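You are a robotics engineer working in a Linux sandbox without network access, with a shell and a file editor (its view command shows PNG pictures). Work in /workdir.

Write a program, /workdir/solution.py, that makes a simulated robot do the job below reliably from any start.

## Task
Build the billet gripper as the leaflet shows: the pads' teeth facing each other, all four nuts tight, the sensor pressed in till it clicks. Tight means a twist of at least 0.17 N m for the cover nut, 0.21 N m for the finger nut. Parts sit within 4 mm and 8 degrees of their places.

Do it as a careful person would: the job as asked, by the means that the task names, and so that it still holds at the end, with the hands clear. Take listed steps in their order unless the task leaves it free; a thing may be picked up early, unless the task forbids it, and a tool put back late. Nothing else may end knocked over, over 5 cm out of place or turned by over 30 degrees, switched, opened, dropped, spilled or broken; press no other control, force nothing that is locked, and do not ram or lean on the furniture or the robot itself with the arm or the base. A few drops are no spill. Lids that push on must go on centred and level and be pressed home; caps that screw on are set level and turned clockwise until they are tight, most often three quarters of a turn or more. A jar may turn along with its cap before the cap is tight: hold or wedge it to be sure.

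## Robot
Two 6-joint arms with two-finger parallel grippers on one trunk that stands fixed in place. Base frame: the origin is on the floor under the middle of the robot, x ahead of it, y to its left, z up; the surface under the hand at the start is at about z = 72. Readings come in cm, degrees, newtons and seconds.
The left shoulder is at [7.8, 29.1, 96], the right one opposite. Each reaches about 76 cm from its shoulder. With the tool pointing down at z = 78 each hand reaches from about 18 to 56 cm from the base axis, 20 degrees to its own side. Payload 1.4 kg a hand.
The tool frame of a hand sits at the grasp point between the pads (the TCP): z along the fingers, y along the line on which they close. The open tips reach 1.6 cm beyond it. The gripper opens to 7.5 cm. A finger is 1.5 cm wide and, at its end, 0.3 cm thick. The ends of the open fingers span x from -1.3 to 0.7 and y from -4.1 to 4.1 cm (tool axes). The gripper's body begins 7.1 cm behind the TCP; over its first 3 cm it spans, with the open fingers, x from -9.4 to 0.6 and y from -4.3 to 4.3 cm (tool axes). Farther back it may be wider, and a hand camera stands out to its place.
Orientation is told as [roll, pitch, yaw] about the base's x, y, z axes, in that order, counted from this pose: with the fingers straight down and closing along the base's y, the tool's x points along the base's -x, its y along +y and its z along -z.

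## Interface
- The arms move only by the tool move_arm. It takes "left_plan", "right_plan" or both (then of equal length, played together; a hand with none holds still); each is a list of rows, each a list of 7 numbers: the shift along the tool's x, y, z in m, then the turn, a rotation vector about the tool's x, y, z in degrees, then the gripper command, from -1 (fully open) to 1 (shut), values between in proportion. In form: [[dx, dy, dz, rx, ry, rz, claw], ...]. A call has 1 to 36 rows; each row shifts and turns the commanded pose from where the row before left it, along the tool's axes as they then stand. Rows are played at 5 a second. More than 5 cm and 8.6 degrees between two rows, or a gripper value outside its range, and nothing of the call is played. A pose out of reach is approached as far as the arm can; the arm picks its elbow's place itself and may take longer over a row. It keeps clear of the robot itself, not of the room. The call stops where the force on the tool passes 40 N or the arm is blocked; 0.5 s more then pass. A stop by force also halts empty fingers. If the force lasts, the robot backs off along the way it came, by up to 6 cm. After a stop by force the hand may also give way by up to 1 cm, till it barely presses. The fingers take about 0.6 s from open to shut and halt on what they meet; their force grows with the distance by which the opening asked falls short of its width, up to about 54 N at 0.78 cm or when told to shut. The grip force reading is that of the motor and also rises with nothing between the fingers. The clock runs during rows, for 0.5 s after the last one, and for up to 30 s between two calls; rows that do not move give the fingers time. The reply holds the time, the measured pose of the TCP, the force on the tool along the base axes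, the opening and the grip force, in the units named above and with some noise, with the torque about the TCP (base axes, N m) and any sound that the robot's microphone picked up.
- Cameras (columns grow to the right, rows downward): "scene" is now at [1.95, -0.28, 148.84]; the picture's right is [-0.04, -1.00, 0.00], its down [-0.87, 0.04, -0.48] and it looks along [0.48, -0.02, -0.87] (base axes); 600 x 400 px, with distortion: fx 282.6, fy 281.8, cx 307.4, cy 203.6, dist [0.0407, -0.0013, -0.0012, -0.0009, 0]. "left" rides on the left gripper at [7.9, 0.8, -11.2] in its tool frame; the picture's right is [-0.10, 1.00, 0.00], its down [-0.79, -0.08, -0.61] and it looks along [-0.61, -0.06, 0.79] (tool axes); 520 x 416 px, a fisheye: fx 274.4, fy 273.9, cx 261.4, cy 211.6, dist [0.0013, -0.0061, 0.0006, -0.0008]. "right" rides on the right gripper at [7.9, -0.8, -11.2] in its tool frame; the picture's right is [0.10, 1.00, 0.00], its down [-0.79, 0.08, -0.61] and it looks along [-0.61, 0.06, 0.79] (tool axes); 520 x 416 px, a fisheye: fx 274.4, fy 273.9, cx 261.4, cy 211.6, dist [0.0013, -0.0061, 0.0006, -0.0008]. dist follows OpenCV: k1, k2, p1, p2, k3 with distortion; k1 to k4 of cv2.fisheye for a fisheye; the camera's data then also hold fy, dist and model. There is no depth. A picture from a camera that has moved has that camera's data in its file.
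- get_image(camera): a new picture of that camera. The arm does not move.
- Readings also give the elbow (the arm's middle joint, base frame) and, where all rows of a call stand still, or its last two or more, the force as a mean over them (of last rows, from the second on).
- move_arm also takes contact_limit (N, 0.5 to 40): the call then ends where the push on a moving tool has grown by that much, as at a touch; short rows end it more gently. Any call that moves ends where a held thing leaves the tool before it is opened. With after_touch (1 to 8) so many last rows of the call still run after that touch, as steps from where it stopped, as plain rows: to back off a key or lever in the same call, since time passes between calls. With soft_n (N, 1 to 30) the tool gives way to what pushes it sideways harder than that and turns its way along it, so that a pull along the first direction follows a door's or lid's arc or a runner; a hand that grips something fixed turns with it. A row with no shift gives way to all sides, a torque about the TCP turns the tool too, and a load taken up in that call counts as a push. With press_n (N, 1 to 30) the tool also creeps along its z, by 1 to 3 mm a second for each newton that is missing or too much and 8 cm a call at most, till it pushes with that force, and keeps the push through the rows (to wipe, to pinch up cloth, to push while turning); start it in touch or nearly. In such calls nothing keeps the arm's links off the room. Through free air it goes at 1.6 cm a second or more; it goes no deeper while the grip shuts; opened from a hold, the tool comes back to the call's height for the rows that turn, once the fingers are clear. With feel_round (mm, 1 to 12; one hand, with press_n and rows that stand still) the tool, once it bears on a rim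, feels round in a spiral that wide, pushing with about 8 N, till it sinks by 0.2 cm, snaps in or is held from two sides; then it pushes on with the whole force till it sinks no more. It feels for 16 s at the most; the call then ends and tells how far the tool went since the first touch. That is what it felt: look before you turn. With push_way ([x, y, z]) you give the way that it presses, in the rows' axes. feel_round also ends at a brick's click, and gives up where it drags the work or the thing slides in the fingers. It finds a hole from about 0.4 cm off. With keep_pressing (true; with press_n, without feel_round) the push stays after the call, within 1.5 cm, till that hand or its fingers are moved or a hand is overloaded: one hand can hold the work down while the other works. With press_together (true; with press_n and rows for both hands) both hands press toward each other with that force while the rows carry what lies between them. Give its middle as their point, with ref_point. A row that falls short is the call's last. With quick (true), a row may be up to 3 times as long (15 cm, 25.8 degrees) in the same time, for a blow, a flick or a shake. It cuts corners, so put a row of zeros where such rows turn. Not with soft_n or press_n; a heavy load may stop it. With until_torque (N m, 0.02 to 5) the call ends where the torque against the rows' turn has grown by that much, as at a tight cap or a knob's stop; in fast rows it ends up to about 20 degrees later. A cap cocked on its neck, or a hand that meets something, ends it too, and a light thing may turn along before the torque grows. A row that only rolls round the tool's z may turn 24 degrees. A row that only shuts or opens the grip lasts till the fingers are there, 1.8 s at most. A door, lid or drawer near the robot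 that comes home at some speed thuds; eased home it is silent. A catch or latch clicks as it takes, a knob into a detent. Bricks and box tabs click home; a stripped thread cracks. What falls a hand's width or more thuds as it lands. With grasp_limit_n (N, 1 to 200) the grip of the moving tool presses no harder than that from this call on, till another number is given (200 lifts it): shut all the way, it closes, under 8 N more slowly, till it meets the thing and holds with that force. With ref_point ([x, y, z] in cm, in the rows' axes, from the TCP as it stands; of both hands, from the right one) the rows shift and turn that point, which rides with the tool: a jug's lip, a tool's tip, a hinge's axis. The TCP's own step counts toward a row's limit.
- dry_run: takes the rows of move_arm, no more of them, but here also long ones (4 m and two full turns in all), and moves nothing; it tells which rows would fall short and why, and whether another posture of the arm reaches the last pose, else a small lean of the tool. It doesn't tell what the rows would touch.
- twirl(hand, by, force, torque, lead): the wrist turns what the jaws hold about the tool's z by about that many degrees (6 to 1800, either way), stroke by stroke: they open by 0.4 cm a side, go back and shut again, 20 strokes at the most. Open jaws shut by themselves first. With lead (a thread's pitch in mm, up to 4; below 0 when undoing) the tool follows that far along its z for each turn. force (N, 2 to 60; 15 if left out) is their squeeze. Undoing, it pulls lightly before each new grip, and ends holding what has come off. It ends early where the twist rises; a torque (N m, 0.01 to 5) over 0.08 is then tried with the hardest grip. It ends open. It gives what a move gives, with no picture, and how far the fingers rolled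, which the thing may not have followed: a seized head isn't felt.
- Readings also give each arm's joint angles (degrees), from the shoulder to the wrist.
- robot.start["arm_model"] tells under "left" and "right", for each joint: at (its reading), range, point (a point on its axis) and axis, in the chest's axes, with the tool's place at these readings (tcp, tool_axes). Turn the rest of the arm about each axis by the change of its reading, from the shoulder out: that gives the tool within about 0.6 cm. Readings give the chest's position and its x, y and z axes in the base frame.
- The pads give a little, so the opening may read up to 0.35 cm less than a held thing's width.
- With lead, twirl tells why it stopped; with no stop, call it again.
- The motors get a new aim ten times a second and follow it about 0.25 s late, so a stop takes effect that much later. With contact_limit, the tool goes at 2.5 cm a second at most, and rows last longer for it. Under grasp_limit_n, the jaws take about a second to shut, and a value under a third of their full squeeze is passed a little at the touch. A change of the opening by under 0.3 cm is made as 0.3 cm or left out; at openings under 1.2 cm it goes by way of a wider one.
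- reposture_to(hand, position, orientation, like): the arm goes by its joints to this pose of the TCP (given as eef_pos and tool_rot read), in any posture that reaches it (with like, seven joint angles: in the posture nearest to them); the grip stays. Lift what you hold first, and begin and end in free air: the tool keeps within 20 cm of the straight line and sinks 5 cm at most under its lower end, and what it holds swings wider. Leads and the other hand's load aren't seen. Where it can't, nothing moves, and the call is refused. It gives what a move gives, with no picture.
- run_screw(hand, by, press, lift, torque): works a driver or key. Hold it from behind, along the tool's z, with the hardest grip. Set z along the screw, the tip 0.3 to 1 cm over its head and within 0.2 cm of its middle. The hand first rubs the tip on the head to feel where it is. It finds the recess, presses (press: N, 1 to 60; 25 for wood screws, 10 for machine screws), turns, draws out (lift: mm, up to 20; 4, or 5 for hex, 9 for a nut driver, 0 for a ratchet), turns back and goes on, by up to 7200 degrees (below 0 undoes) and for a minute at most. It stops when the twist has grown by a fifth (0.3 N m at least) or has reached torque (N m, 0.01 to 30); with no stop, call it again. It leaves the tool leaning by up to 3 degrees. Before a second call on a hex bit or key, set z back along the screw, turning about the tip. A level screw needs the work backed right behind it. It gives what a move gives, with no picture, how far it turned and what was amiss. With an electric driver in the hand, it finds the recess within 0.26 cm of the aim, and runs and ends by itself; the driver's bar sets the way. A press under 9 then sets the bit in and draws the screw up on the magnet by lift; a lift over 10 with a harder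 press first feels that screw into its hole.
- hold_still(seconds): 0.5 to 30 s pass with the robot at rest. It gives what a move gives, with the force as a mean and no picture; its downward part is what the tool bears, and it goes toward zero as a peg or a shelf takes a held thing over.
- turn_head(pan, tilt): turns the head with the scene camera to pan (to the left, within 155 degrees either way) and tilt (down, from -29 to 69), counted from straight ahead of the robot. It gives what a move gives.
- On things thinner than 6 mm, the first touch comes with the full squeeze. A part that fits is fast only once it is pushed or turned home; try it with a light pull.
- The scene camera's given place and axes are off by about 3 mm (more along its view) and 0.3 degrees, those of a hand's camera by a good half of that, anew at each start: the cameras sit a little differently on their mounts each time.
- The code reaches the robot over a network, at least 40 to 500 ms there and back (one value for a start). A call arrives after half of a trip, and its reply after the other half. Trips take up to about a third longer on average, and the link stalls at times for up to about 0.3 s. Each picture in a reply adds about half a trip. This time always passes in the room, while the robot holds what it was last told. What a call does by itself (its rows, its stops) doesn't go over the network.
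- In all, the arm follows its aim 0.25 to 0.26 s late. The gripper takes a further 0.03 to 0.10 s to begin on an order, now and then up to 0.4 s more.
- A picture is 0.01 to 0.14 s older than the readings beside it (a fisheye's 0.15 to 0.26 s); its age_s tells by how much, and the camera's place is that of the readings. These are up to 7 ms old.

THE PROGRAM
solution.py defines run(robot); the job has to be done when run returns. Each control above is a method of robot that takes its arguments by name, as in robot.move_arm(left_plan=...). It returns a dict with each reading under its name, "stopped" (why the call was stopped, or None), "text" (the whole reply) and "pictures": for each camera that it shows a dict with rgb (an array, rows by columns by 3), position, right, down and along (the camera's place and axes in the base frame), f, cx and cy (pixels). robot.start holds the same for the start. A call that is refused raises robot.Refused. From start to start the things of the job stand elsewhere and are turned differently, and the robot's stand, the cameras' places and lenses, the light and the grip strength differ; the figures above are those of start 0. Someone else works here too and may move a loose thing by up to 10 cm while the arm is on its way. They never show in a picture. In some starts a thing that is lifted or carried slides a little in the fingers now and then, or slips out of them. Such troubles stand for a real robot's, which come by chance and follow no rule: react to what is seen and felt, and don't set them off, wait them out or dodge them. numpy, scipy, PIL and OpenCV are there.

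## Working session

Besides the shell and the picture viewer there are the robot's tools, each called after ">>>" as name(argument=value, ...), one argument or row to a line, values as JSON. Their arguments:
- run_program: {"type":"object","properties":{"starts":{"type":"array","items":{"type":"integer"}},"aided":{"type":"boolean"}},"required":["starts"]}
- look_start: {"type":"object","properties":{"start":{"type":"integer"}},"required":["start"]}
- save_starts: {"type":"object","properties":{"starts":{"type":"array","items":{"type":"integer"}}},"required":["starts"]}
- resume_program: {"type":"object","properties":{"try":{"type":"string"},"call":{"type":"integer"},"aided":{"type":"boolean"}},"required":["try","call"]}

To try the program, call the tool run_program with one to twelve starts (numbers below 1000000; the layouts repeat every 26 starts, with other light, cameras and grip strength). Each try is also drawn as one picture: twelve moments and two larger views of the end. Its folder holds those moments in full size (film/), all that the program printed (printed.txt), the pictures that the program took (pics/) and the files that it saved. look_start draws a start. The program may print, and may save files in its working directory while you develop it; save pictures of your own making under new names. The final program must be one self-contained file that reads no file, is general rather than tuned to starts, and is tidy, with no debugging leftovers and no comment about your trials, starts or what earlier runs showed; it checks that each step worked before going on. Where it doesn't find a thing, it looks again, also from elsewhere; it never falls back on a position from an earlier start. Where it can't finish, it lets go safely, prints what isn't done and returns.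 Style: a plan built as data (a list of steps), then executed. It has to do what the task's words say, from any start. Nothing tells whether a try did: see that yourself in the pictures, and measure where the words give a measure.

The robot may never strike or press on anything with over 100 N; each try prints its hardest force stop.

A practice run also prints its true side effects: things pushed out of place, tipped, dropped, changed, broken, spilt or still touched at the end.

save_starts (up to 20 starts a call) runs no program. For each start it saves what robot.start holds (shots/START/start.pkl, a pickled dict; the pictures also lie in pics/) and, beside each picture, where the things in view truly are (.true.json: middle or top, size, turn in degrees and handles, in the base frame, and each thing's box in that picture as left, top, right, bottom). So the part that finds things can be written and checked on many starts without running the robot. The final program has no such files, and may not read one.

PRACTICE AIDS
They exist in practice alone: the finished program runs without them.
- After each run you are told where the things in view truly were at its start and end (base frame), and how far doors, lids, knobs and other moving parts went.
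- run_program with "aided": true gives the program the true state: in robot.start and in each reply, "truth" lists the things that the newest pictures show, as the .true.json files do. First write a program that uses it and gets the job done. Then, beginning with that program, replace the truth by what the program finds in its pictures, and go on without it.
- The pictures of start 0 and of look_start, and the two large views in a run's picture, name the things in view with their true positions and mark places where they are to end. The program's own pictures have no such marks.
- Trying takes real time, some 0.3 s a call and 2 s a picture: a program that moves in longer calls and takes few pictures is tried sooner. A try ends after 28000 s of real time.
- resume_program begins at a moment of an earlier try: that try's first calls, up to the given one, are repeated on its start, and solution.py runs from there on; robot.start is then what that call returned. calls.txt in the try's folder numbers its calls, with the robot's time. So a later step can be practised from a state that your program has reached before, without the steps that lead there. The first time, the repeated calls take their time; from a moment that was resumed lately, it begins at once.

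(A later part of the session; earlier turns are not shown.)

```bash
cd /workdir && cat src/3_pictures.py src/4_state.py
```

```text
# ---------------------------------------------------------------- pictures

class Picture:
    """One camera picture. Poses that its methods take are in the camera's frame."""

    def __init__(self, data):
        u, _, v = np.linalg.svd(np.array([data['right'], data['down'], data['along']], float).T)
        self.told = pose(data['position'], u @ v)
        self.focal = np.array([data['f'], data.get('fy', data['f'])])
        self.centre = np.array([data['cx'], data['cy']])
        self.dist, self.fisheye = np.array(data['dist'], float), data['model'] == 'fisheye'
        self.rgb = np.asarray(data['rgb'])[..., :3].astype(np.float32)
        self.light = cv2.GaussianBlur(128 * (self.rgb / 128) ** 1.8, (0, 0), 0.6)
        self.screens = []

    def project(self, points):
        k = self.dist
        if self.fisheye:
            r = np.hypot(points[..., 0], points[..., 1])
            t = np.arctan2(r, points[..., 2])
            bent = t * np.polyval([*k[3::-1], 1], t * t)
            return self.centre + self.focal * points[..., :2] * (bent / np.maximum(r, 1e-9))[..., None]
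        x, y = np.moveaxis(points[..., :2] / np.maximum(points[..., 2:], 1e-3), -1, 0)
        r = np.minimum(x * x + y * y, 9)
        radial = np.polyval([k[4], k[1], k[0], 1], r)
        return self.centre + self.focal * np.stack([x * radial + 2 * k[2] * x * y + k[3] * (r + 2 * x * x),
                                                    y * radial + 2 * k[3] * x * y + k[2] * (r + 2 * y * y)], -1)

    def shows(self, points, without=None):
        """Which points lie in the picture, with nothing known in front of them."""
        pixels = self.project(points)
        seen = ((pixels > 3) & (pixels < np.array(self.rgb.shape[1::-1]) - 4)).all(1) & (points[:, 2] > 1)
        if self.fisheye:
            seen &= np.linalg.norm(pixels - self.centre, axis=1) < 272
        for owner, shape, T, grow in self.screens:
            if owner is None or owner is not without:
                back = inverse(T)
                seen[seen] = ~shape.hides(apply(back, points[seen]), back[:3, 3], grow)
        return seen

    @staticmethod
    def read(image, pixels):
        pixels = pixels.astype(np.float32)
        return cv2.remap(image, pixels[..., 0], pixels[..., 1], cv2.INTER_LINEAR, borderMode=cv2.BORDER_REPLICATE)

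    def outline(self, shape, T, owner=None):
        """The visible edge points of a shape, their pixels, their normals and their weights."""
        eye = inverse(T)[:3, 3]
        points, tangents = shape.edges(eye)
        seen = ~shape.hides(points, eye)
        view = eye - shape.points
        seen[:len(view)] &= (view * shape.faces[:, :3]).sum(1) * (view * shape.faces[:, 3:]).sum(1) <= 0
        seen[seen] = self.shows(apply(T, points[seen]), owner)
        points, tangents = points[seen], tangents[seen]
        pixels = self.project(apply(T, points))
        along = (self.project(apply(T, points + 0.01 * tangents)) - pixels) * 100
        length = np.maximum(np.linalg.norm(along, axis=1), 1e-9)
        return points, pixels, np.c_[-along[:, 1], along[:, 0]] / length[:, None], np.minimum(length * shape.step / 3, 1)

    def crossings(self, pixels, normals, reach):
        """Offsets and strengths of the picture's edges along each normal."""
        steps = np.arange(-reach - 0.5, reach + 0.75, 0.5)
        spots = pixels[:, None] + steps[None, :, None] * normals[:, None]
        side = np.c_[normals[:, 1], -normals[:, 0]][:, None]
        left, middle, right = (self.read(self.light, spots + k * side) for k in (-1, 0, 1))
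        profile = (left + middle + right) / 3
        level = cv2.blur(profile.mean(2), (13, 1))[:, 1:-1] + 30

        def contrast(change):
            grey = change.mean(2, keepdims=True)
            return np.sqrt(grey[..., 0] ** 2 + 2 * ((change - grey) ** 2).sum(2)) / level

        g = np.maximum(contrast(profile[:, 2:] - profile[:, :-2]) - 0.35 * contrast((right - left)[:, 1:-1]), 0)
        a, b, c = g[:, :-2], g[:, 1:-1], g[:, 2:]
        offsets = steps[2:-2] + 0.25 * np.clip((a - c) / np.minimum(a - 2 * b + c, -1e-9), -1, 1)
        return offsets, np.where((b >= a) & (b > c) & (b > 0.012), b * b / (b * b + 0.04 ** 2), 0)

    def motion(self, T, points, pixels):
        """How the pixels move for each small twist of the shape."""
        return np.stack([self.project(apply(T @ twist(e * 1e-4), points)) - pixels for e in np.eye(6)], -1) * 1e4

    def fit(self, shape, expected, doubt, start=None, owner=None, widths=(2.5, 1.5, 1, 0.7, 0.7)):
        """Draws the shape's edges onto the picture's; gives the pose, what the picture tells and how well it fits."""
        T, prior = expected if start is None else start, np.linalg.inv(doubt)
        for width in widths:
            points, pixels, normals, weights = self.outline(shape, T, owner)
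            if weights.sum() < 3:
                return Fit(T, np.zeros((6, 6)), 0.0, 0.0)
            offsets, strengths = self.crossings(pixels, normals, np.ceil(2.5 * width + 1))
            J = np.einsum('nij,ni->nj', self.motion(T, points, pixels), normals)
            away, step = untwist(inverse(expected) @ T), np.zeros(6)
            for _ in range(4):
                pull = strengths * np.exp(-0.5 * ((offsets - (J @ step)[:, None]) / width) ** 2)
                total = pull.sum(1)
                target = (pull * offsets).sum(1) / np.maximum(total, 1e-9)
                support = weights * total / (total + 0.25)
                told = J.T @ (J * support[:, None]) / width ** 2
                step = np.linalg.solve(told + prior, J.T @ (support * target) / width ** 2 - prior @ away)
            T = T @ twist(step)
        return Fit(T, told, support.sum() / weights.sum(), weights.sum())

    def slide(self, shape, T, reach, owner=None):
        """Swings the shape about the camera to where its edges match best, within so many pixels."""
        points, pixels, normals, weights = self.outline(shape, T, owner)
        if weights.sum() < 3:
            return T
        grey = self.light.mean(2, keepdims=True)
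        layers = np.concatenate([grey, 1.41 * (self.light - grey)], 2)
        gx, gy = (cv2.Sobel(layers, cv2.CV_32F, *order) / (8 * (grey + 30)) for order in ((1, 0), (0, 1)))
        xx, xy, yy = (gx * gx).sum(2), (gx * gy).sum(2), (gy * gy).sum(2)
        grain = cv2.GaussianBlur(np.stack([xx - yy, 2 * xy], -1) / (xx + yy + 0.035 ** 2)[..., None], (0, 0), 1.5)
        grain = np.pad(grain, ((reach, reach), (reach, reach), (0, 0)))
        cells = np.round(pixels[:, ::-1]).astype(int)
        low, high = cells.min(0), cells.max(0) + 1
        stencil = np.zeros((*(high - low), 2), np.float32)
        nx, ny = normals.T
        np.add.at(stencil, tuple((cells - low).T), np.c_[nx * nx - ny * ny, 2 * nx * ny] * weights[:, None])
        match = cv2.matchTemplate(grain[low[0]:high[0] + 2 * reach, low[1]:high[1] + 2 * reach], stencil, cv2.TM_CCORR)
        centre = apply(T, points.mean(0))[None]
        swing = np.linalg.pinv(self.motion(np.eye(4), centre, self.project(centre))[0, :, 3:])
        return twist(np.r_[0, 0, 0, swing @ (np.array(cv2.minMaxLoc(match)[3]) - reach)]) @ T


Fit = namedtuple('Fit', 'pose told quality amount')
Find = namedtuple('Find', 'score kind pose')

CELL = 0.25
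CORNER, EXTENT = np.array([-15.0, -95.0]), np.array([480, 760])


def cells(points, size=CELL):
    return (np.asarray(points)[..., :2] - CORNER) / size


def places(low=(0, 0), high=EXTENT):
    """The points of the table's plane that a range of cells stands for."""
    i, j = np.meshgrid(np.arange(low[0], high[0]), np.arange(low[1], high[1]), indexing='ij')
    return np.stack([CORNER[0] + i * CELL, CORNER[1] + j * CELL, np.full(i.shape, TABLE)], -1)


def fill(image, spots, value):
    cv2.fillConvexPoly(image, cv2.convexHull(np.round(spots[:, ::-1] * 16).astype(np.int32)), value, shift=4)


def disc(radius):
    return cv2.getStructuringElement(cv2.MORPH_ELLIPSE, (2 * radius + 1, 2 * radius + 1))


class TopView:
    """A picture laid flat on the table's plane and sorted into colours, judged against the table's own."""

    def __init__(self, picture, camera, bare=None, centre=None, radius=None):
        self.picture, self.camera = picture, camera
        self.low, high = np.zeros(2, int), EXTENT
        if centre is not None:
            self.low, high = (np.clip(cells(centre) + k * radius / CELL, 0, EXTENT).astype(int) for k in (-1, 1))
        self.window = np.s_[self.low[0]:high[0], self.low[1]:high[1]]
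        self.places = places(self.low, high)
        points = apply(inverse(camera), self.places)
        coarse = points[::2, ::2]
        seen = picture.shows(coarse.reshape(-1, 3)).reshape(coarse.shape[:2]).repeat(2, 0).repeat(2, 1)
        self.seen = seen[:points.shape[0], :points.shape[1]].astype(np.float32)
        logs = np.log(picture.read(cv2.GaussianBlur(picture.rgb, (0, 0), 0.7), picture.project(points)) + 4)
        tone = np.stack([logs[..., 0] - logs[..., 1], logs[..., 1] - logs[..., 2], logs.mean(2)], -1)
        self.colours = self.sort(tone - self.table_tone(tone, None if bare is None else bare[self.window]))

    def table_tone(self, tone, bare):
        """The bare table's colour at each place: known from before, or the commonest warm one in the middle."""
        seen = self.seen > 0
        if bare is not None and (seen & bare).sum() > 200:
            usual = np.median(tone[seen & bare], axis=0)
        else:
            rays = self.places - self.camera[:3, 3]
            middle = rays @ self.camera[:3, 2] > 0.9 * np.linalg.norm(rays, axis=2)
            warm = tone[seen & middle & (tone[..., 0] > -0.08) & (tone[..., 1] > 0.08) & (tone[..., 2] > 3.9)]
            warm = warm[::1 + len(warm) // 600] if len(warm) else tone[0]
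            usual = warm[np.argmax((np.abs(warm[:, None] - warm) < [0.03, 0.03, 0.15]).all(2).sum(1))]
        local = usual
        for _ in range(2):
            plain = (seen & (np.abs(tone - local) < [0.06, 0.06, 0.25]).all(2)).astype(np.float32)[..., None]
            sums = cv2.blur(cv2.blur(np.concatenate([tone * plain, plain], 2), (61, 61)), (61, 61))
            local = (sums[..., :3] + 0.02 * usual) / (sums[..., 3:] + 0.02)
        return local

    def sort(self, tone):
        red, warm, light = np.moveaxis(tone, -1, 0)
        neutral = ramp(warm, -0.07, -0.13) * ramp(warm, -0.42, -0.3) * ramp(red, -0.26, -0.18)
        dull = ramp(warm, 0.3, 0.15) * ramp(warm, -0.5, -0.35) * ramp(red, -0.35, -0.2)
        colours = dict(
            table=ramp(np.abs(red), 0.12, 0.06) * ramp(np.abs(warm), 0.13, 0.07) * ramp(light, 0.35, 0.2)
            * ramp(light, -0.9, -0.6),
            yellow=ramp(warm, 0.15, 0.35) * ramp(0.5 * warm - red, -0.04, 0.04) * ramp(red, -0.15, -0.05),
            orange=ramp(red, 0.1, 0.25) * ramp(red - 0.4 * warm, 0, 0.08),
            green=ramp(red, -0.2, -0.4) * ramp(warm, -0.1, 0.02),
            blue=ramp(warm, -0.3, -0.45),
            grey=neutral * ramp(light, -0.9, -0.65),
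            metal=neutral,
            dark=dull * ramp(light, -0.4, -0.7),
            white=ramp(light, 0.15, 0.3) * dull,
            teal=ramp(red, -0.14, -0.2) * ramp(warm, -0.06, -0.12) * ramp(warm, -0.38, -0.3) * ramp(light, -0.3, -0.5))
        return {name: (layer * self.seen).astype(np.float32) for name, layer in colours.items()}

    def shadow(self, points):
        """The cells in which the camera sees these points."""
        eye = self.camera[:3, 3]
        return cells(eye + (points - eye) * ((eye[2] - TABLE) / np.maximum(eye[2] - points[:, 2:], 2))) - self.low

    def cut(self, layer, low, high):
        inner, outer = np.clip(low, 0, layer.shape), np.clip(high, 0, layer.shape)
        piece = np.zeros(high - low, np.float32)
        if (outer > inner).all():
            (a, b), (c, d) = inner - low, outer - low
            piece[a:c, b:d] = layer[inner[0]:outer[0], inner[1]:outer[1]]
        return piece

    def match(self, kind, T, reach):
        """Shifts a thing over the table to where the colours fit it best."""
        eye = self.camera[:3, 3]
        whole = self.shadow(apply(T, kind.shape.corners()))
        low, high = np.floor(whole.min(0)).astype(int) - 5, np.ceil(whole.max(0)).astype(int) + 6
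        if (high - low).max() > 200:
            return Find(-1.0, kind, T)
        names = [None] + list(self.colours)
        paint = np.zeros(high - low, np.uint8)
        for solid in sorted(kind.shape.solids, key=lambda s: -np.linalg.norm(apply(T, s.corners.mean(0)) - eye)):
            for corners, colour in [(solid.corners, solid.colour)] + (solid.marks if T[2, 2] > 0.5 else []):
                fill(paint, self.shadow(apply(T, corners)) - low, 1 + names.index(colour))
        body = (paint > 0).astype(np.uint8)
        rim = cv2.dilate(body, disc(4)) > cv2.dilate(body, disc(1))
        paint[cv2.erode(body, disc(1)) == 0] = 0

        def total(layer, mask):
            return cv2.matchTemplate(self.cut(layer, low - reach, high + reach), mask.astype(np.float32), cv2.TM_CCORR)

        inside = paint > 1
        hits = sum(total(self.colours[names[k - 1]], paint == k) for k in np.unique(paint[inside]))
        around = 0.6 * total(self.colours[kind.colour], rim) + 0.4 * total(self.seen - self.colours['table'], rim)
        score = hits / (0.6 * total(self.seen, inside) + 0.4 * max(inside.sum(), 1)) \
            - (around + 0.3) / (total(self.seen, rim) + 1)
        near = score >= score.max() - 0.015
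        near &= np.hypot(*(np.indices(score.shape).T - np.unravel_index(score.argmax(), score.shape)).T) < 3
        move = (np.argwhere(near).mean(0) - reach) * CELL * (1 - kind.size[2] / 2 / (eye[2] - TABLE))
        return Find(float(score.max()), kind, shift(*move) @ T)

    def seeds(self, kind, allowed, count):
        """Places on the table at which a patch of the thing's colour stands out."""
        width = np.sort(kind.size[:2])[0] / CELL / 3
        layer = self.colours[kind.colour]
        if kind is HOUSING:
            layer = cv2.GaussianBlur(layer, (0, 0), width)
        blob = cv2.GaussianBlur(layer, (0, 0), width) - cv2.GaussianBlur(layer, (0, 0), 3 * width)
        peaks = (blob >= cv2.dilate(blob, disc(int(2 + kind.size[:2].max())))) & (blob > (0.02 if kind is HOUSING else 0.12))
        spots = np.argwhere(peaks & allowed)
        eye = self.camera[:3, 3]
        nearer = 1 - min(kind.size[2], kind.rests[0][2, 3] + kind.size[2]) * 0.4 / (eye[2] - TABLE)
        return [np.r_[(eye + (self.places[i, j] - eye) * nearer)[:2], TABLE]
                for i, j in spots[np.argsort(-blob[tuple(spots.T)])[:count]]]

    def locate(self, kind, seed, rest):
        """The best pose near a seed, by colour first and by edges then."""
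        period, span = kind.period(rest), np.ptp(apply(rest, kind.shape.corners()), axis=0)[:2].max()
        headings = range(0, period, 10 if span > 8 else 15) if period else [0]
        if kind is HOUSING:
            headings = np.arctan2(seed[1], seed[0]) / RAD + np.arange(-80, 81, 10)
< truncated lines 266-339 >
...E))
        J[:, slot] = factor
        return J

    def head_moved(self):
        self.errors[self.HEAD] = 0
        self.redefine(self.HEAD, np.zeros((6, self.SIZE)), spread(0.3, 0.3, 0.5, 0.3, 0.3, 0.3))

    def arm_moved(self, arm, change):
        slot = slice(arm.slot.start + self.PASSING.start, arm.slot.start + self.PASSING.stop)
        kept = np.exp(-np.abs(change) / 15 - np.abs(change).sum() / 90)
        self.errors[slot] *= kept
        self.redefine(slot, self.pick(slot, np.diag(kept)), np.diag((1 - kept ** 2) * self.ARM_SIGMAS[3] ** 2))

    def tool(self, arm):
        """The true tool pose, and its twist in the base frame for each error."""
        T, points, axes = chain(arm.side, arm.true_joints())
        J = np.zeros((6, self.SIZE))
        J[:, arm.slot][:, :24] = np.vstack([np.cross(points, axes).T, axes.T]) * RAD @ arm.error_terms()
        return T, J

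    def camera(self, arm, picture):
        if arm is None:
            T = picture.told @ twist(self.errors[self.HEAD])
            return T, self.pick(self.HEAD, adjoint(T))
        T, J = self.tool(arm)
        T = T @ arm.mount @ twist(self.errors[arm.slot][self.MOUNT])
        J[:, arm.slot][:, self.MOUNT] = adjoint(T)
        return T, J

    def frame(self, thing):
        T, J = (np.eye(4), 0) if thing.holder is None else self.tool(thing.holder)
        T = T @ thing.pose
        return T, J + self.pick(thing.slot, adjoint(T))

    def add(self, kind, T):
        used = {thing.slot.start for thing in self.things}
        start = next(k for k in range(self.HEAD.stop, self.SIZE, 6) if k not in used)
        self.things.append(Thing(kind, T, slice(start, start + 6)))
        return self.things[-1]

    def lay(self, thing, T, noise, support=None):
        """The thing stands at T, give or take the noise in level axes, on the same table as the support."""
        thing.holder, thing.pose = None, T
        level = adjoint(inverse(T) @ pose(apply(T, thing.kind.nose if thing.fitted else thing.kind.middle)))
        J = np.zeros((6, self.SIZE))
        if support is not None:
            J = adjoint(inverse(T)) @ self.frame(support)[1] if thing.fitted \
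                else self.pick(support.slot, level @ np.diag([0, 0, 1, 0, 0, 0]))
        self.redefine(thing.slot, J, level @ noise @ level.T)

    def hold(self, thing, arm, meant, held, noise):
        """The jaws, meant to stand at a pose, have centred and squared the thing; in their plane it has stayed put."""
        (tool, tool_J), tips, kept = self.tool(arm), shift(z=TIP), np.array([1, 0, 1, 0, 1, 0])
        J = kept[:, None] * adjoint(inverse(tool @ tips)) @ (self.frame(thing)[1] - tool_J)
        off = twist(kept * untwist(inverse(tool @ tips) @ meant @ tips))
        thing.holder, thing.pose = arm, tips @ off @ inverse(held @ tips)
        about = adjoint(inverse(thing.pose) @ tips)
        self.redefine(thing.slot, about @ J, about @ noise @ about.T)

    def loosen(self, thing, noise):
        """A held thing may have slid in the jaws by this much."""
        about = adjoint(inverse(thing.pose) @ shift(z=TIP))
        self.doubt[thing.slot, thing.slot] += about @ noise @ about.T

    def expect_fingertips(self, arm):
        camera = arm.mount @ twist(self.errors[arm.slot][self.MOUNT])
        H = np.zeros((6, self.SIZE))
        H[:, arm.slot][:, self.MOUNT] = -adjoint(camera)
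        return inverse(camera), H, H @ self.doubt @ H.T + spread(0.06, 0.04, 0.06, 0.4, 0.4, 0.4)

    def expect(self, arm, picture, thing):
        """Where the camera should see the thing, how that hangs on the errors, and how sure it is."""
        camera, camera_J = self.camera(arm, picture)
        T, J = self.frame(thing)
        H = adjoint(inverse(T)) @ (J - camera_J)
        seen = inverse(camera) @ T
        middle = apply(seen, thing.kind.middle)
        bias = spread(*[2e-4 * np.linalg.norm(middle)] * 3, *[1.5 / thing.kind.size.max()] * 3)
        bias[:3, :3] += np.outer(middle, middle) * (0.1 / thing.kind.size.max() ** 1.15 + 0.02 * (thing.kind.size[1] < 4)) ** 2
        about = adjoint(inverse(seen) @ pose(middle))
        return seen, H, H @ self.doubt @ H.T + about @ bias @ about.T

    def learn(self, expected, H, doubt, fit):
        gain = self.doubt @ H.T @ np.linalg.inv(doubt)
        change = gain @ untwist(inverse(expected) @ fit.pose)
        self.doubt -= gain @ (doubt - np.linalg.inv(np.linalg.inv(doubt) + fit.told)) @ gain.T
        self.doubt = (self.doubt + self.doubt.T) / 2
        self.errors[:self.HEAD.stop] += change[:self.HEAD.stop]
        for thing in self.things:
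            thing.pose = thing.pose @ twist(change[thing.slot])


# ---------------------------------------------------------------- arms

TIP = 0.95
WIDEST = 7.5


def read_pose(place, angles):
    return pose(place, Rotation.from_euler('xyz', angles, degrees=True).as_matrix()) @ DOWN


class Arm:
    """One arm. It keeps track of the commanded joints, since the soft joints rest off their command."""

    def __init__(self, robot, name, knowledge):
        self.robot, self.name, self.side, self.knowledge = robot, name, SIDES[name], knowledge
        self.slot = slice(0, 30) if name == 'left' else slice(30, 60)
        self.q, self.load, self.claw, self.mount, self.width, self.barred = None, None, -1.0, None, 0.0, []
        self.read(robot.start)
        knowledge.arms.append(self)
        self.command = self.q

    def note(self, reply):
        for arm in self.knowledge.arms:
            arm.read(reply)

    def read(self, reply):
        self.reply = reply
        self.told = read_pose(reply[self.name + '_eef_pos'], reply[self.name + '_tool_rot'])
        q = joints(self.side, self.told)
        if not np.isfinite(q).all():
            q = np.delete(np.array(reply[self.name + '_joint angles'], float), 2)
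        if self.q is not None:
            self.knowledge.arm_moved(self, q - self.q)
        self.q, self.opening = q, reply[self.name + '_opening']

    def error_terms(self, q=None):
        """How the joints' errors follow from the filter's, as the arm stands or at rest in another posture."""
        lag = self.command - self.q if q is None else np.zeros(6)
        load = gravity_load(self.side, self.q if q is None else q) - STIFFNESS * lag
        return np.hstack([np.eye(6), np.diag(load), np.diag(np.tanh(lag / 0.2)), np.eye(6)])

    def error(self, q=None):
        return self.error_terms(q) @ self.knowledge.errors[self.slot][:24]

    def true_joints(self):
        return self.q + self.error()

    def tool(self):
        return forward(self.side, self.true_joints())

    def reading_for(self, T):
        """The joint readings at which the tool truly has this pose."""
        q = joints(self.side, T)
        return q - self.error(q) if np.isfinite(q).all() else q

    def room_at(self, tools):
        """Roughly how many degrees the joints are from a limit, from the robot's body or from a posture that failed."""
        q = joints(self.side, tools) - self.knowledge.errors[self.slot][Knowledge.OFFSET]
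        distance = np.minimum(from_body(forward(self.side, q)) - 1.6, from_body(tools) - 0.6)
        return np.fmin.reduce([room(q), 4 * distance, *(np.abs(q - barred).max(-1) - 8 for barred in self.barred)])

    def bar(self, T):
        self.barred.append(self.reading_for(T))

    def resync(self):
        """Makes the command known again after the robot has changed it, by setting it to the reading."""
        try:
            self.note(self.robot.reposture_to(hand=self.name, position=list(self.reply[self.name + '_eef_pos']),
                                              orientation=list(self.reply[self.name + '_tool_rot'])))
            self.command = self.q
        except self.robot.Refused:
            pass

    def play(self, *commands, pace=1.0, wait=0, **options):
        """Moves through joint commands in a straight line from each to the next; tells why it stopped, if it did."""
        poses = [forward(self.side, self.command)]
        for command in commands:
            command = np.clip(command, LOWEST, HIGHEST)
            _, _, axes = chain(self.side, command)
            change = command - self.command
            steps = 1
            while True:
                stretch = [forward(self.side, self.command + change * k / steps) for k in range(steps + 1)]
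                worst = max(max(np.divide(gap(a, b), (4.5, 8.0))) for a, b in zip(stretch, stretch[1:])) / pace
                if worst <= 1:
                    break
                steps = int(steps * worst) + 1
            poses += stretch[1:]
            self.command = command
        poses += poses[-1:] * wait
        rows = [[*map(float, untwist(inverse(a) @ b) / [100, 100, 100, RAD, RAD, RAD]), self.claw]
                for a, b in zip(poses, poses[1:])]
        for first in range(0, len(rows), 36):
            self.note(self.robot.move_arm(**{self.name + '_plan': rows[first:first + 36]}, **options))
            if self.reply['stopped']:
                why = self.reply['stopped']
                for arm in self.knowledge.arms:
                    arm.command = arm.q
                    arm.resync()
                return why
        return None

    def strain(self, q, force, point):
        """How far the joints give under a force, in N, on a point of the tool."""
        return jacobian(self.side, q, apply(forward(self.side, q), point))[:3].T @ force / (100 * RAD * STIFFNESS)

    def twist(self):
        """The clockwise torque about the vertical that the tool applies: from the joints' give and from the motors."""
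        J = jacobian(self.side, self.q, apply(forward(self.side, self.q), (0, 0, TIP))) / RAD
        J[:3] /= 100
        lag = self.command - self.q
        lag[3:] -= np.clip(lag, -FRICTION, FRICTION)[3:]
        noise, usual = np.diag((STIFFNESS * [0.3, 0.5, 0.8, 0.5, 0.3, 0.15]) ** 2), np.diag([9, 9, 9, 0.25, 0.25, 1])
        wrench = usual @ J @ np.linalg.solve(J.T @ usual @ J + noise, STIFFNESS * lag)
        return (self.reply[self.name + '_torque'][2] - wrench[5]) / 2

    def trail(self, q, way):
        """How far the command has to be ahead of the joints to move them one way or the other."""
        load = np.zeros(6)
        if self.load is not None:
            load = self.strain(q, -UP * self.load.kind.weight, apply(self.load.pose, self.load.kind.middle))
        return way * (FRICTION + GEAR_LOSS * np.abs(gravity_load(self.side, q) / STIFFNESS + load)) - load

    def follow(self, *readings, **options):
        """Moves the joints through these readings, taking up their friction before each leg."""
        commands, start = [self.command], self.q
        for goal in readings:
            way = np.clip((goal - start) / 0.3, -1, 1)
            taut = start + self.trail(start, way)
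            if np.abs(taut - commands[-1]).max() > 0.35 and np.abs(goal - start).max() < 15:
                commands.append(taut)
            commands.append(goal + self.trail(goal, way))
            start = goal
        return self.play(*commands[1:], **options)

    def open_to(self, opening):
        """Sets the jaws' opening for the moves that follow."""
        self.claw = float(np.clip(1 - 2 * opening / WIDEST, -1, 1))

    def set_jaws(self, opening, grasp_limit_n=200):
        self.open_to(opening)
        return self.play(wait=2, grasp_limit_n=grasp_limit_n)

    def miss(self, goal, point):
        """The shift of a point of the tool, and the turn, that are still needed to reach a tool pose."""
        tool = self.tool()
        return np.r_[apply(goal, point) - apply(tool, point), untwist(goal @ inverse(tool))[3:]]

    def nudge(self, change):
        """Turns some joints a little, and leaves the commands of the others as they are."""
        way = np.sign(change)
        lag = way * np.maximum(way * self.trail(self.q, 0.8 * way), way * (self.command - self.q))
        return self.play(np.where(way, self.q + change + lag, self.command), pace=0.4, wait=1)

    def settle(self, goal, point=(0, 0, TIP), within=(0.08, 0.12, 1.0), tries=5):
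        """Brings a point of the tool to its place, leaving the stiff large joints alone where the wrist will do."""
        scale = np.array([within[0], within[0], within[1], *[within[2] * RAD] * 3])
        for _ in range(tries):
            miss = self.miss(goal, point) / scale
            if np.abs(miss).max() < 1:
                return True
            J = jacobian(self.side, self.true_joints(), apply(self.tool(), point)) / scale[:, None]
            options = []
            for used in ([3, 4], [3, 4, 5], [1, 3, 4], [1, 3, 4, 5], [0, 1, 3, 4, 5], [1, 2, 3, 4, 5], range(6)):
                change = np.zeros(6)
                change[used] = np.linalg.lstsq(J[:, used], miss, rcond=None)[0]
                options.append((np.sum((miss - J @ change) ** 2) + 0.02 * np.sum(J[:, used] ** 2), change))
            change = min(options, key=lambda option: option[0])[1]
            if self.nudge(change * (np.linalg.norm(J * change, axis=0) > 0.4)):
                return False
        return np.abs(self.miss(goal, point) / scale).max() < 1

    def glide(self, goal, pace=0.5, **options):
        """Moves the tool along a straight line."""
        start = self.tool()
        way = np.r_[goal[:3, 3] - start[:3, 3], untwist(inverse(start) @ goal)[3:]]
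        steps = 1 + int(max(np.divide(gap(start, goal), (4.0, 7.0))) / pace)
        readings = [self.reading_for(pose(way[:3] * k) @ start @ twist(np.r_[0, 0, 0, way[3:] * k]))
                    for k in np.arange(1, steps + 1) / steps]
        if not np.isfinite(readings).all():
            raise Trouble('a straight move is out of reach')
        return self.follow(*readings, **options)

    def links(self, q=None):
        """Points along the arm from the shoulder to the fingertips."""
        tool, points, _ = chain(self.side, self.true_joints() if q is None else q)
        return np.vstack([points[1:5], apply(tool, [(-4.4, 0, -8), (0, 0, 0), (7.9, 0, -11.2)])])

    def balls(self, q=None):
        """The arm, its hand and what that holds, as centres and radii."""
        q = self.true_joints() if q is None else q
        ends, tool = np.c_[self.links(q), [6, 6, 5, 4.5, 6, 4.3, 3]], forward(self.side, q)
        balls = np.linspace(ends[[0, 1, 2, 3, 4, 4]], ends[[1, 2, 3, 4, 5, 6]], 6).reshape(-1, 4)
        if self.load is None:
            return balls
        held = apply(tool @ self.load.pose, self.load.kind.shape.points[::12])
        return np.vstack([balls, np.c_[held, np.full(len(held), 0.5)]])

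    def shape(self):
        """The arm above the gripper, coarsely, in the base frame."""
        s, cube = Shape(), np.vstack([square(-1, 1, -1, 1, -1), square(-1, 1, -1, 1, 1)])
        ends = self.links()
        for a, b, half in ((0, 1, 5), (1, 2, 5), (2, 3, 4), (3, 4, 3.5), (4, 6, 2)):
            s.solid('dark', ends[a] + half * cube, ends[b] + half * cube)
        return s
```

```bash
cd /workdir && sed -n 262,300p src/3_pictures.py; sed -n 1,42p src/4_state.py; cat src/5_plan.py
```

```text
        period, span = kind.period(rest), np.ptp(apply(rest, kind.shape.corners()), axis=0)[:2].max()
        headings = range(0, period, 10 if span > 8 else 15) if period else [0]
        if kind is HOUSING:
            headings = np.arctan2(seed[1], seed[0]) / RAD + np.arange(-80, 81, 10)
        finds = [self.match(kind, pose(seed) @ turn('z', a) @ rest, int(5 + span * 1.5)) for a in headings]
        scores = np.array([find.score for find in finds])
        peaks = np.flatnonzero((scores >= np.roll(scores, 1)) & (scores >= np.roll(scores, -1))
                               & (scores > max(0.15, scores.max() - 0.2)))
        results = []
        for k in peaks[np.argsort(-scores[peaks])][:4]:
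            T = finds[k].pose
            centre = pose(apply(T, kind.middle))
            rough = max((self.match(kind, centre @ turn('z', a) @ inverse(centre) @ T, 3)
                         for a in ((0, -3, 3, -6, 6) if period else (0,))), key=lambda find: find.score)
            level = adjoint(pose(axes=rough.pose[:3, :3].T))
            loose = 0.15 if self.picture.fisheye else 0.02
            fit = self.picture.fit(kind.shape, inverse(self.camera) @ rough.pose,
                                   level @ spread(0.4, 0.4, loose, 5 * loose, 5 * loose, 8) @ level.T,
                                   widths=(4, 2.5, 1.5, 1, 0.7) if self.picture.fisheye else (1, 0.7))
            results.append(Find((rough.score + fit.quality) / 2, kind, self.camera @ fit.pose))
        return results

    def find(self, kinds, allowed=None):
        """The things in view, best first, no two in one place."""
        allowed = self.seen > 0 if allowed is None else allowed[self.window]
        finds = [find for kind in kinds for seed in self.seeds(kind, allowed, 4 + 3 * kind.count)
                 for rest in kind.rests for find in self.locate(kind, seed, rest)]
        kept, taken = [], np.zeros(self.seen.shape, np.uint8)
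        for find in sorted(finds, key=lambda find: -find.score):
            mask = np.zeros_like(taken)
            for solid in find.kind.shape.solids:
                fill(mask, self.shadow(apply(find.pose, solid.corners)), 1)
            mask &= self.colours[find.kind.colour] > 0.5
            if find.score > 0.3 and (mask & taken).sum() < 0.35 * mask.sum():
                kept.append(find)
                taken |= mask
        return kept


# ---------------------------------------------------------------- what is known

class Thing:
    """One thing. While a hand holds it, its pose is counted in that hand's tool frame."""

    def __init__(self, kind, T, slot):
        self.kind, self.pose, self.slot = kind, T, slot
        self.holder, self.fitted, self.verified, self.score, self.step = None, False, False, 1.0, None

    def world(self):
        return self.pose if self.holder is None else self.holder.tool() @ self.pose

    def centre(self):
        return apply(self.world(), self.kind.middle)


class Knowledge:
    """A Kalman filter over the errors of the arms and cameras and the poses of the things."""

    # Per arm: joint offsets, sag under load, backlash, errors that pass with the posture, camera mount.
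    OFFSET, SAG, PLAY, PASSING, MOUNT = (slice(k, k + 6) for k in range(0, 30, 6))
    ARM_SIGMAS = np.array([[1, 1, 1.5, 2, 2, 2], [0, 0.08, 0.08, 0.3, 0.3, 0.1], [0.2, 0.08, 0.08, 0.1, 0.1, 0.1],
                           [0.05, 0.04, 0.04, 0.08, 0.08, 0.08], [0.13, 0.13, 0.35, 0.003, 0.003, 0.003]])
    HEAD = slice(60, 66)
    SIZE = 66 + 6 * 24

    def __init__(self):
        self.errors, self.doubt, self.things, self.arms = np.zeros(self.SIZE), np.zeros((self.SIZE, self.SIZE)), [], []
        self.doubt[:60, :60] = np.diag(np.tile(self.ARM_SIGMAS.ravel(), 2) ** 2)
        self.head_moved()

    def redefine(self, slot, J, noise):
        """From now on the slot's error is J times the old errors, plus noise."""
        rows = J @ self.doubt
        self.doubt[slot], self.doubt[:, slot] = rows, rows.T
        self.doubt[slot, slot] = rows @ J.T + noise

    def pick(self, slot, factor=np.eye(6)):
        J = np.zeros((6, self.SIZE))
        J[:, slot] = factor
        return J

# ---------------------------------------------------------------- obstacles and grasps

def hand_points():
    """Points on the hand as x, y, z and the side of the finger that carries them; those near the tips first."""
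    tips, rest = [], []
    for a, b in zip(FINGER_OUTLINE, FINGER_OUTLINE[1:]):
        near = min(a[1], b[1]) >= -3
        for x, z, thick in np.linspace(a, b, 2 + int(np.hypot(*(b - a)[:2]) / (0.4 if near else 1.2)))[1:]:
            (tips if near else rest).extend((x, side * y, z, side) for side in (1, -1) for y in (0, thick))
    rest += [(x, y, -6.3, 0) for x in np.linspace(-9.4, 0.7, 7) for y in np.linspace(-5.2, 5.2, 7)]
    rest += [(x, y, -9.5, 0) for x in (-9.4, -4.4, 0.7) for y in (-5.2, 0, 5.2)]
    rest += [(x, y, z, 0) for z in (-12, -15, -18, -21) for x, y, _ in circle(-4.4, 0, 3.6, 0, 8)]
    rest += [(x, y, z, 0) for x, z in ((8.8, -10.5), (7, -11.9), (10.1, -12.3), (8.4, -13.6)) for y in (-1.7, 0, 1.7)]
    rest += [(x, 0, -11.6, 0) for x in (1.5, 3, 4.5, 6)]
    return np.array(tips + rest), len(tips)


HAND, TIP_POINTS = hand_points()
SHELF = Shape()
SHELF.solid('dark', square(-15, 14.9, -42.8, 42.8, 79), square(-15, 14.9, -42.8, 42.8, 85))


class Obstacles:
    """A height map of what stands on the table."""

    CELL = 0.2

    def __init__(self, things, wall, level):
        self.heights = np.full((EXTENT * CELL / self.CELL).astype(int), level, np.float32)
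        solids = [apply(thing.pose, solid.corners) for thing in things for solid in thing.kind.shape.solids]
        for corners in sorted(solids, key=lambda corners: corners[:, 2].max()):
            fill(self.heights, cells(corners, self.CELL), float(corners[:, 2].max()))
        for corners in wall:
            fill(self.heights, cells(corners, self.CELL), float(corners[:, 2].max()))
        self.grown = {}

    def above(self, points, margin):
        """How far each point is over whatever lies within the margin of it."""
        if margin not in self.grown:
            self.grown[margin] = cv2.dilate(self.heights, disc(round(margin / self.CELL)))
        i, j = np.moveaxis(np.clip(np.round(cells(points, self.CELL)).astype(int), 0, np.array(self.heights.shape) - 1), -1, 0)
        return points[..., 2] - self.grown[margin][i, j]

    def clearance(self, tools, openings, margin=0.2, carried=np.zeros((0, 3))):
        """The least height of the hand, and of what it carries, over the obstacles, for each tool pose."""
        R, p = np.swapaxes(tools[:, :3, :3], 1, 2), tools[:, None, :3, 3]
        points = HAND[:, :3] @ R + p + HAND[:, 3:] * R[:, None, 1] * np.reshape(openings, (-1, 1, 1)) / 2
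        least = np.minimum(self.above(points[:, :TIP_POINTS], margin).min(1),
                           self.above(points[:, TIP_POINTS:], margin + 0.6).min(1) - 0.3)
        return np.minimum(least, self.above(carried @ R + p, margin).min(1, initial=99))


# `tool` is the tool's pose in the thing's frame before the jaws shut, `held` the same afterwards.
Grasp = namedtuple('Grasp', 'tool held span grip')
Stop = namedtuple('Stop', 'thing tool opening')
Carry = namedtuple('Carry', 'cost arm grasp source target final')


def tilt_of(tools):
    return np.arctan2(-tools[..., 2, 0], -tools[..., 2, 2]) / RAD


def level(tools):
    """Whether the jaws close along the level, with the fingers leaning no more than the hand's shape allows."""
    return (np.abs(tools[..., 2, 1]) < 0.1) & (tilt_of(tools) > -41) & (tilt_of(tools) < 76)


def grasps(kind):
    """All the ways to hold a thing that keep the fingertips off the table."""
    options = []
    flips = (0,) if len(kind.spins) > 1 and all(rest[2, 2] > 0.99 for rest in kind.rests) else (0, 180)
    for grip, flip, lean in product(kind.grips, flips, range(-180, 180, 5)):
        held = pose(grip.point) @ turn('z', grip.across) @ aim((0, 0, 0), flip, lean) @ shift(z=-TIP)
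        for rest in kind.rests:
            if level(rest @ held):
                low = apply(rest @ held, HAND[:TIP_POINTS, :3])[:, 2].min()
                held = inverse(rest) @ shift(z=max(0.14 - low, 0)) @ rest @ held
                pivot = inverse(rest) @ pose(apply(rest, grip.point))
                span = (grip.width + 2.4 * np.sin(abs(grip.skew) * RAD)) / np.cos(grip.skew * RAD)
                options.append(Grasp(pivot @ turn('z', grip.skew) @ inverse(pivot) @ held, held, min(span, 5.9), grip))
                break
    return options


def posture_cost(arm, tools, lift, stretch=2.0):
    """How awkward these tool poses are for an arm; infinite where they, or the poses above them, are out of reach."""
    q = joints(arm.side, shift(z=lift) @ tools)
    left = np.minimum(arm.room_at(tools), arm.room_at(shift(z=lift) @ tools))
    cost = ((tilt_of(tools) - 15) / 35) ** 2 + stretch * ramp(q[..., 2], 70, 25) ** 2 + ((q[..., 4] - 90) / 45) ** 2 \
        + (q[..., 5] / 130) ** 2 + 2 * ramp(left, 10, 2) ** 2
    return np.where(left > 2, cost, np.inf)


def site_costs(kind, sites, arm, options, obstacles, lift, stretch=2.0):
    """For each pose of the thing and each grasp: the cost, the best equivalent pose's turn, and the jaws' opening."""
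    spins = np.array([turn('z', spin) for spin in (kind.spins if abs(sites[0][2, 2]) > 0.9 else (0,))])
    tools = np.array(sites)[:, None, None] @ spins @ np.array([grasp.tool for grasp in options])[:, None]
    cost, todo = np.full(tools.shape[:3], np.inf), level(tools)
    cost[todo] = posture_cost(arm, tools[todo], lift, stretch)
    if len(sites) > 1:
        cost[(cost > 4) | (cost > cost.min(2, keepdims=True))] = np.inf
    spans = np.broadcast_to(np.array([grasp.span for grasp in options])[:, None], cost.shape)
    openings, todo = np.zeros(cost.shape), np.isfinite(cost)
    todo[todo] = obstacles.clearance(shift(z=lift) @ tools[todo], spans[todo] + 1.6) > 0.1
    cost[~todo] = np.inf
    for slack, margin, extra in ((1.6, 0.6, 0), (1.6, 0.2, 0.4), (0.9, 0.2, 1.2)):
        free = todo.copy()
        free[todo] = obstacles.clearance(tools[todo], spans[todo] + slack, margin) > 0.05
        cost[free] += extra
        openings[free] = spans[free] + slack
        todo &= ~free
    cost[todo] = np.inf
    best = cost.argmin(2)[..., None]
    return (np.take_along_axis(cost, best, 2)[..., 0] + [grasp.grip.cost / 2 for grasp in options],
            spins[best[..., 0]], np.take_along_axis(openings, best, 2)[..., 0])


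def plan_carry(kind, source, seat, rise, relays, arms, obstacles, favourite=None, aside=False):
    """The first carry of the cheapest way to the seat, straight or by setting the thing down in between."""
    options = grasps(kind)
    after = [grasp._replace(tool=grasp.held, span=grasp.grip.width) for grasp in options]
    starts = [site_costs(kind, [source], arm, options, obstacles, 2.5) for arm in arms]
    seated = [grasp._replace(tool=shift(z=grasp.grip.short or 0) @ grasp.tool) for grasp in after]
    ends = [site_costs(kind, [seat], arm, seated, obstacles, rise + 0.3, 4.0) for arm in arms]
    direct = np.array([2 * end[0][0] for end in ends]) + [np.inf if grasp.grip.short is None else 0 for grasp in options]
    onward, via = direct, np.full(direct.shape, -1)
    if relays:
        stops = [site_costs(kind, relays, arm, after, obstacles, 3.0) for arm in arms]
        costs = np.array([stop[0] for stop in stops])
        for _ in range(3):
            by_relay = costs + (costs + onward[:, None]).min((0, 2))[:, None] + 3
            via = np.where(by_relay.min(1) < direct, by_relay.argmin(1), -1)
            onward = np.minimum(direct, by_relay.min(1))
        if aside:
            onward, via = by_relay.min(1), by_relay.argmin(1)
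    total = np.array([start[0][0] - 0.7 * (arm is favourite) for start, arm in zip(starts, arms)]) + onward
    a, g = np.unravel_index(total.argmin(), total.shape)
    if not np.isfinite(total[a, g]):
        return None

    def stop(table, site, k, grasp):
        T = site @ table[1][k, g]
        return Stop(T, T @ grasp.tool, table[2][k, g])

    k = via[a, g]
    target = stop(ends[a], seat, 0, after[g]) if k < 0 else stop(stops[a], relays[k], k, after[g])
    return Carry(total[a, g], arms[a], options[g], stop(starts[a], source, 0, options[g]), target, k < 0)
```

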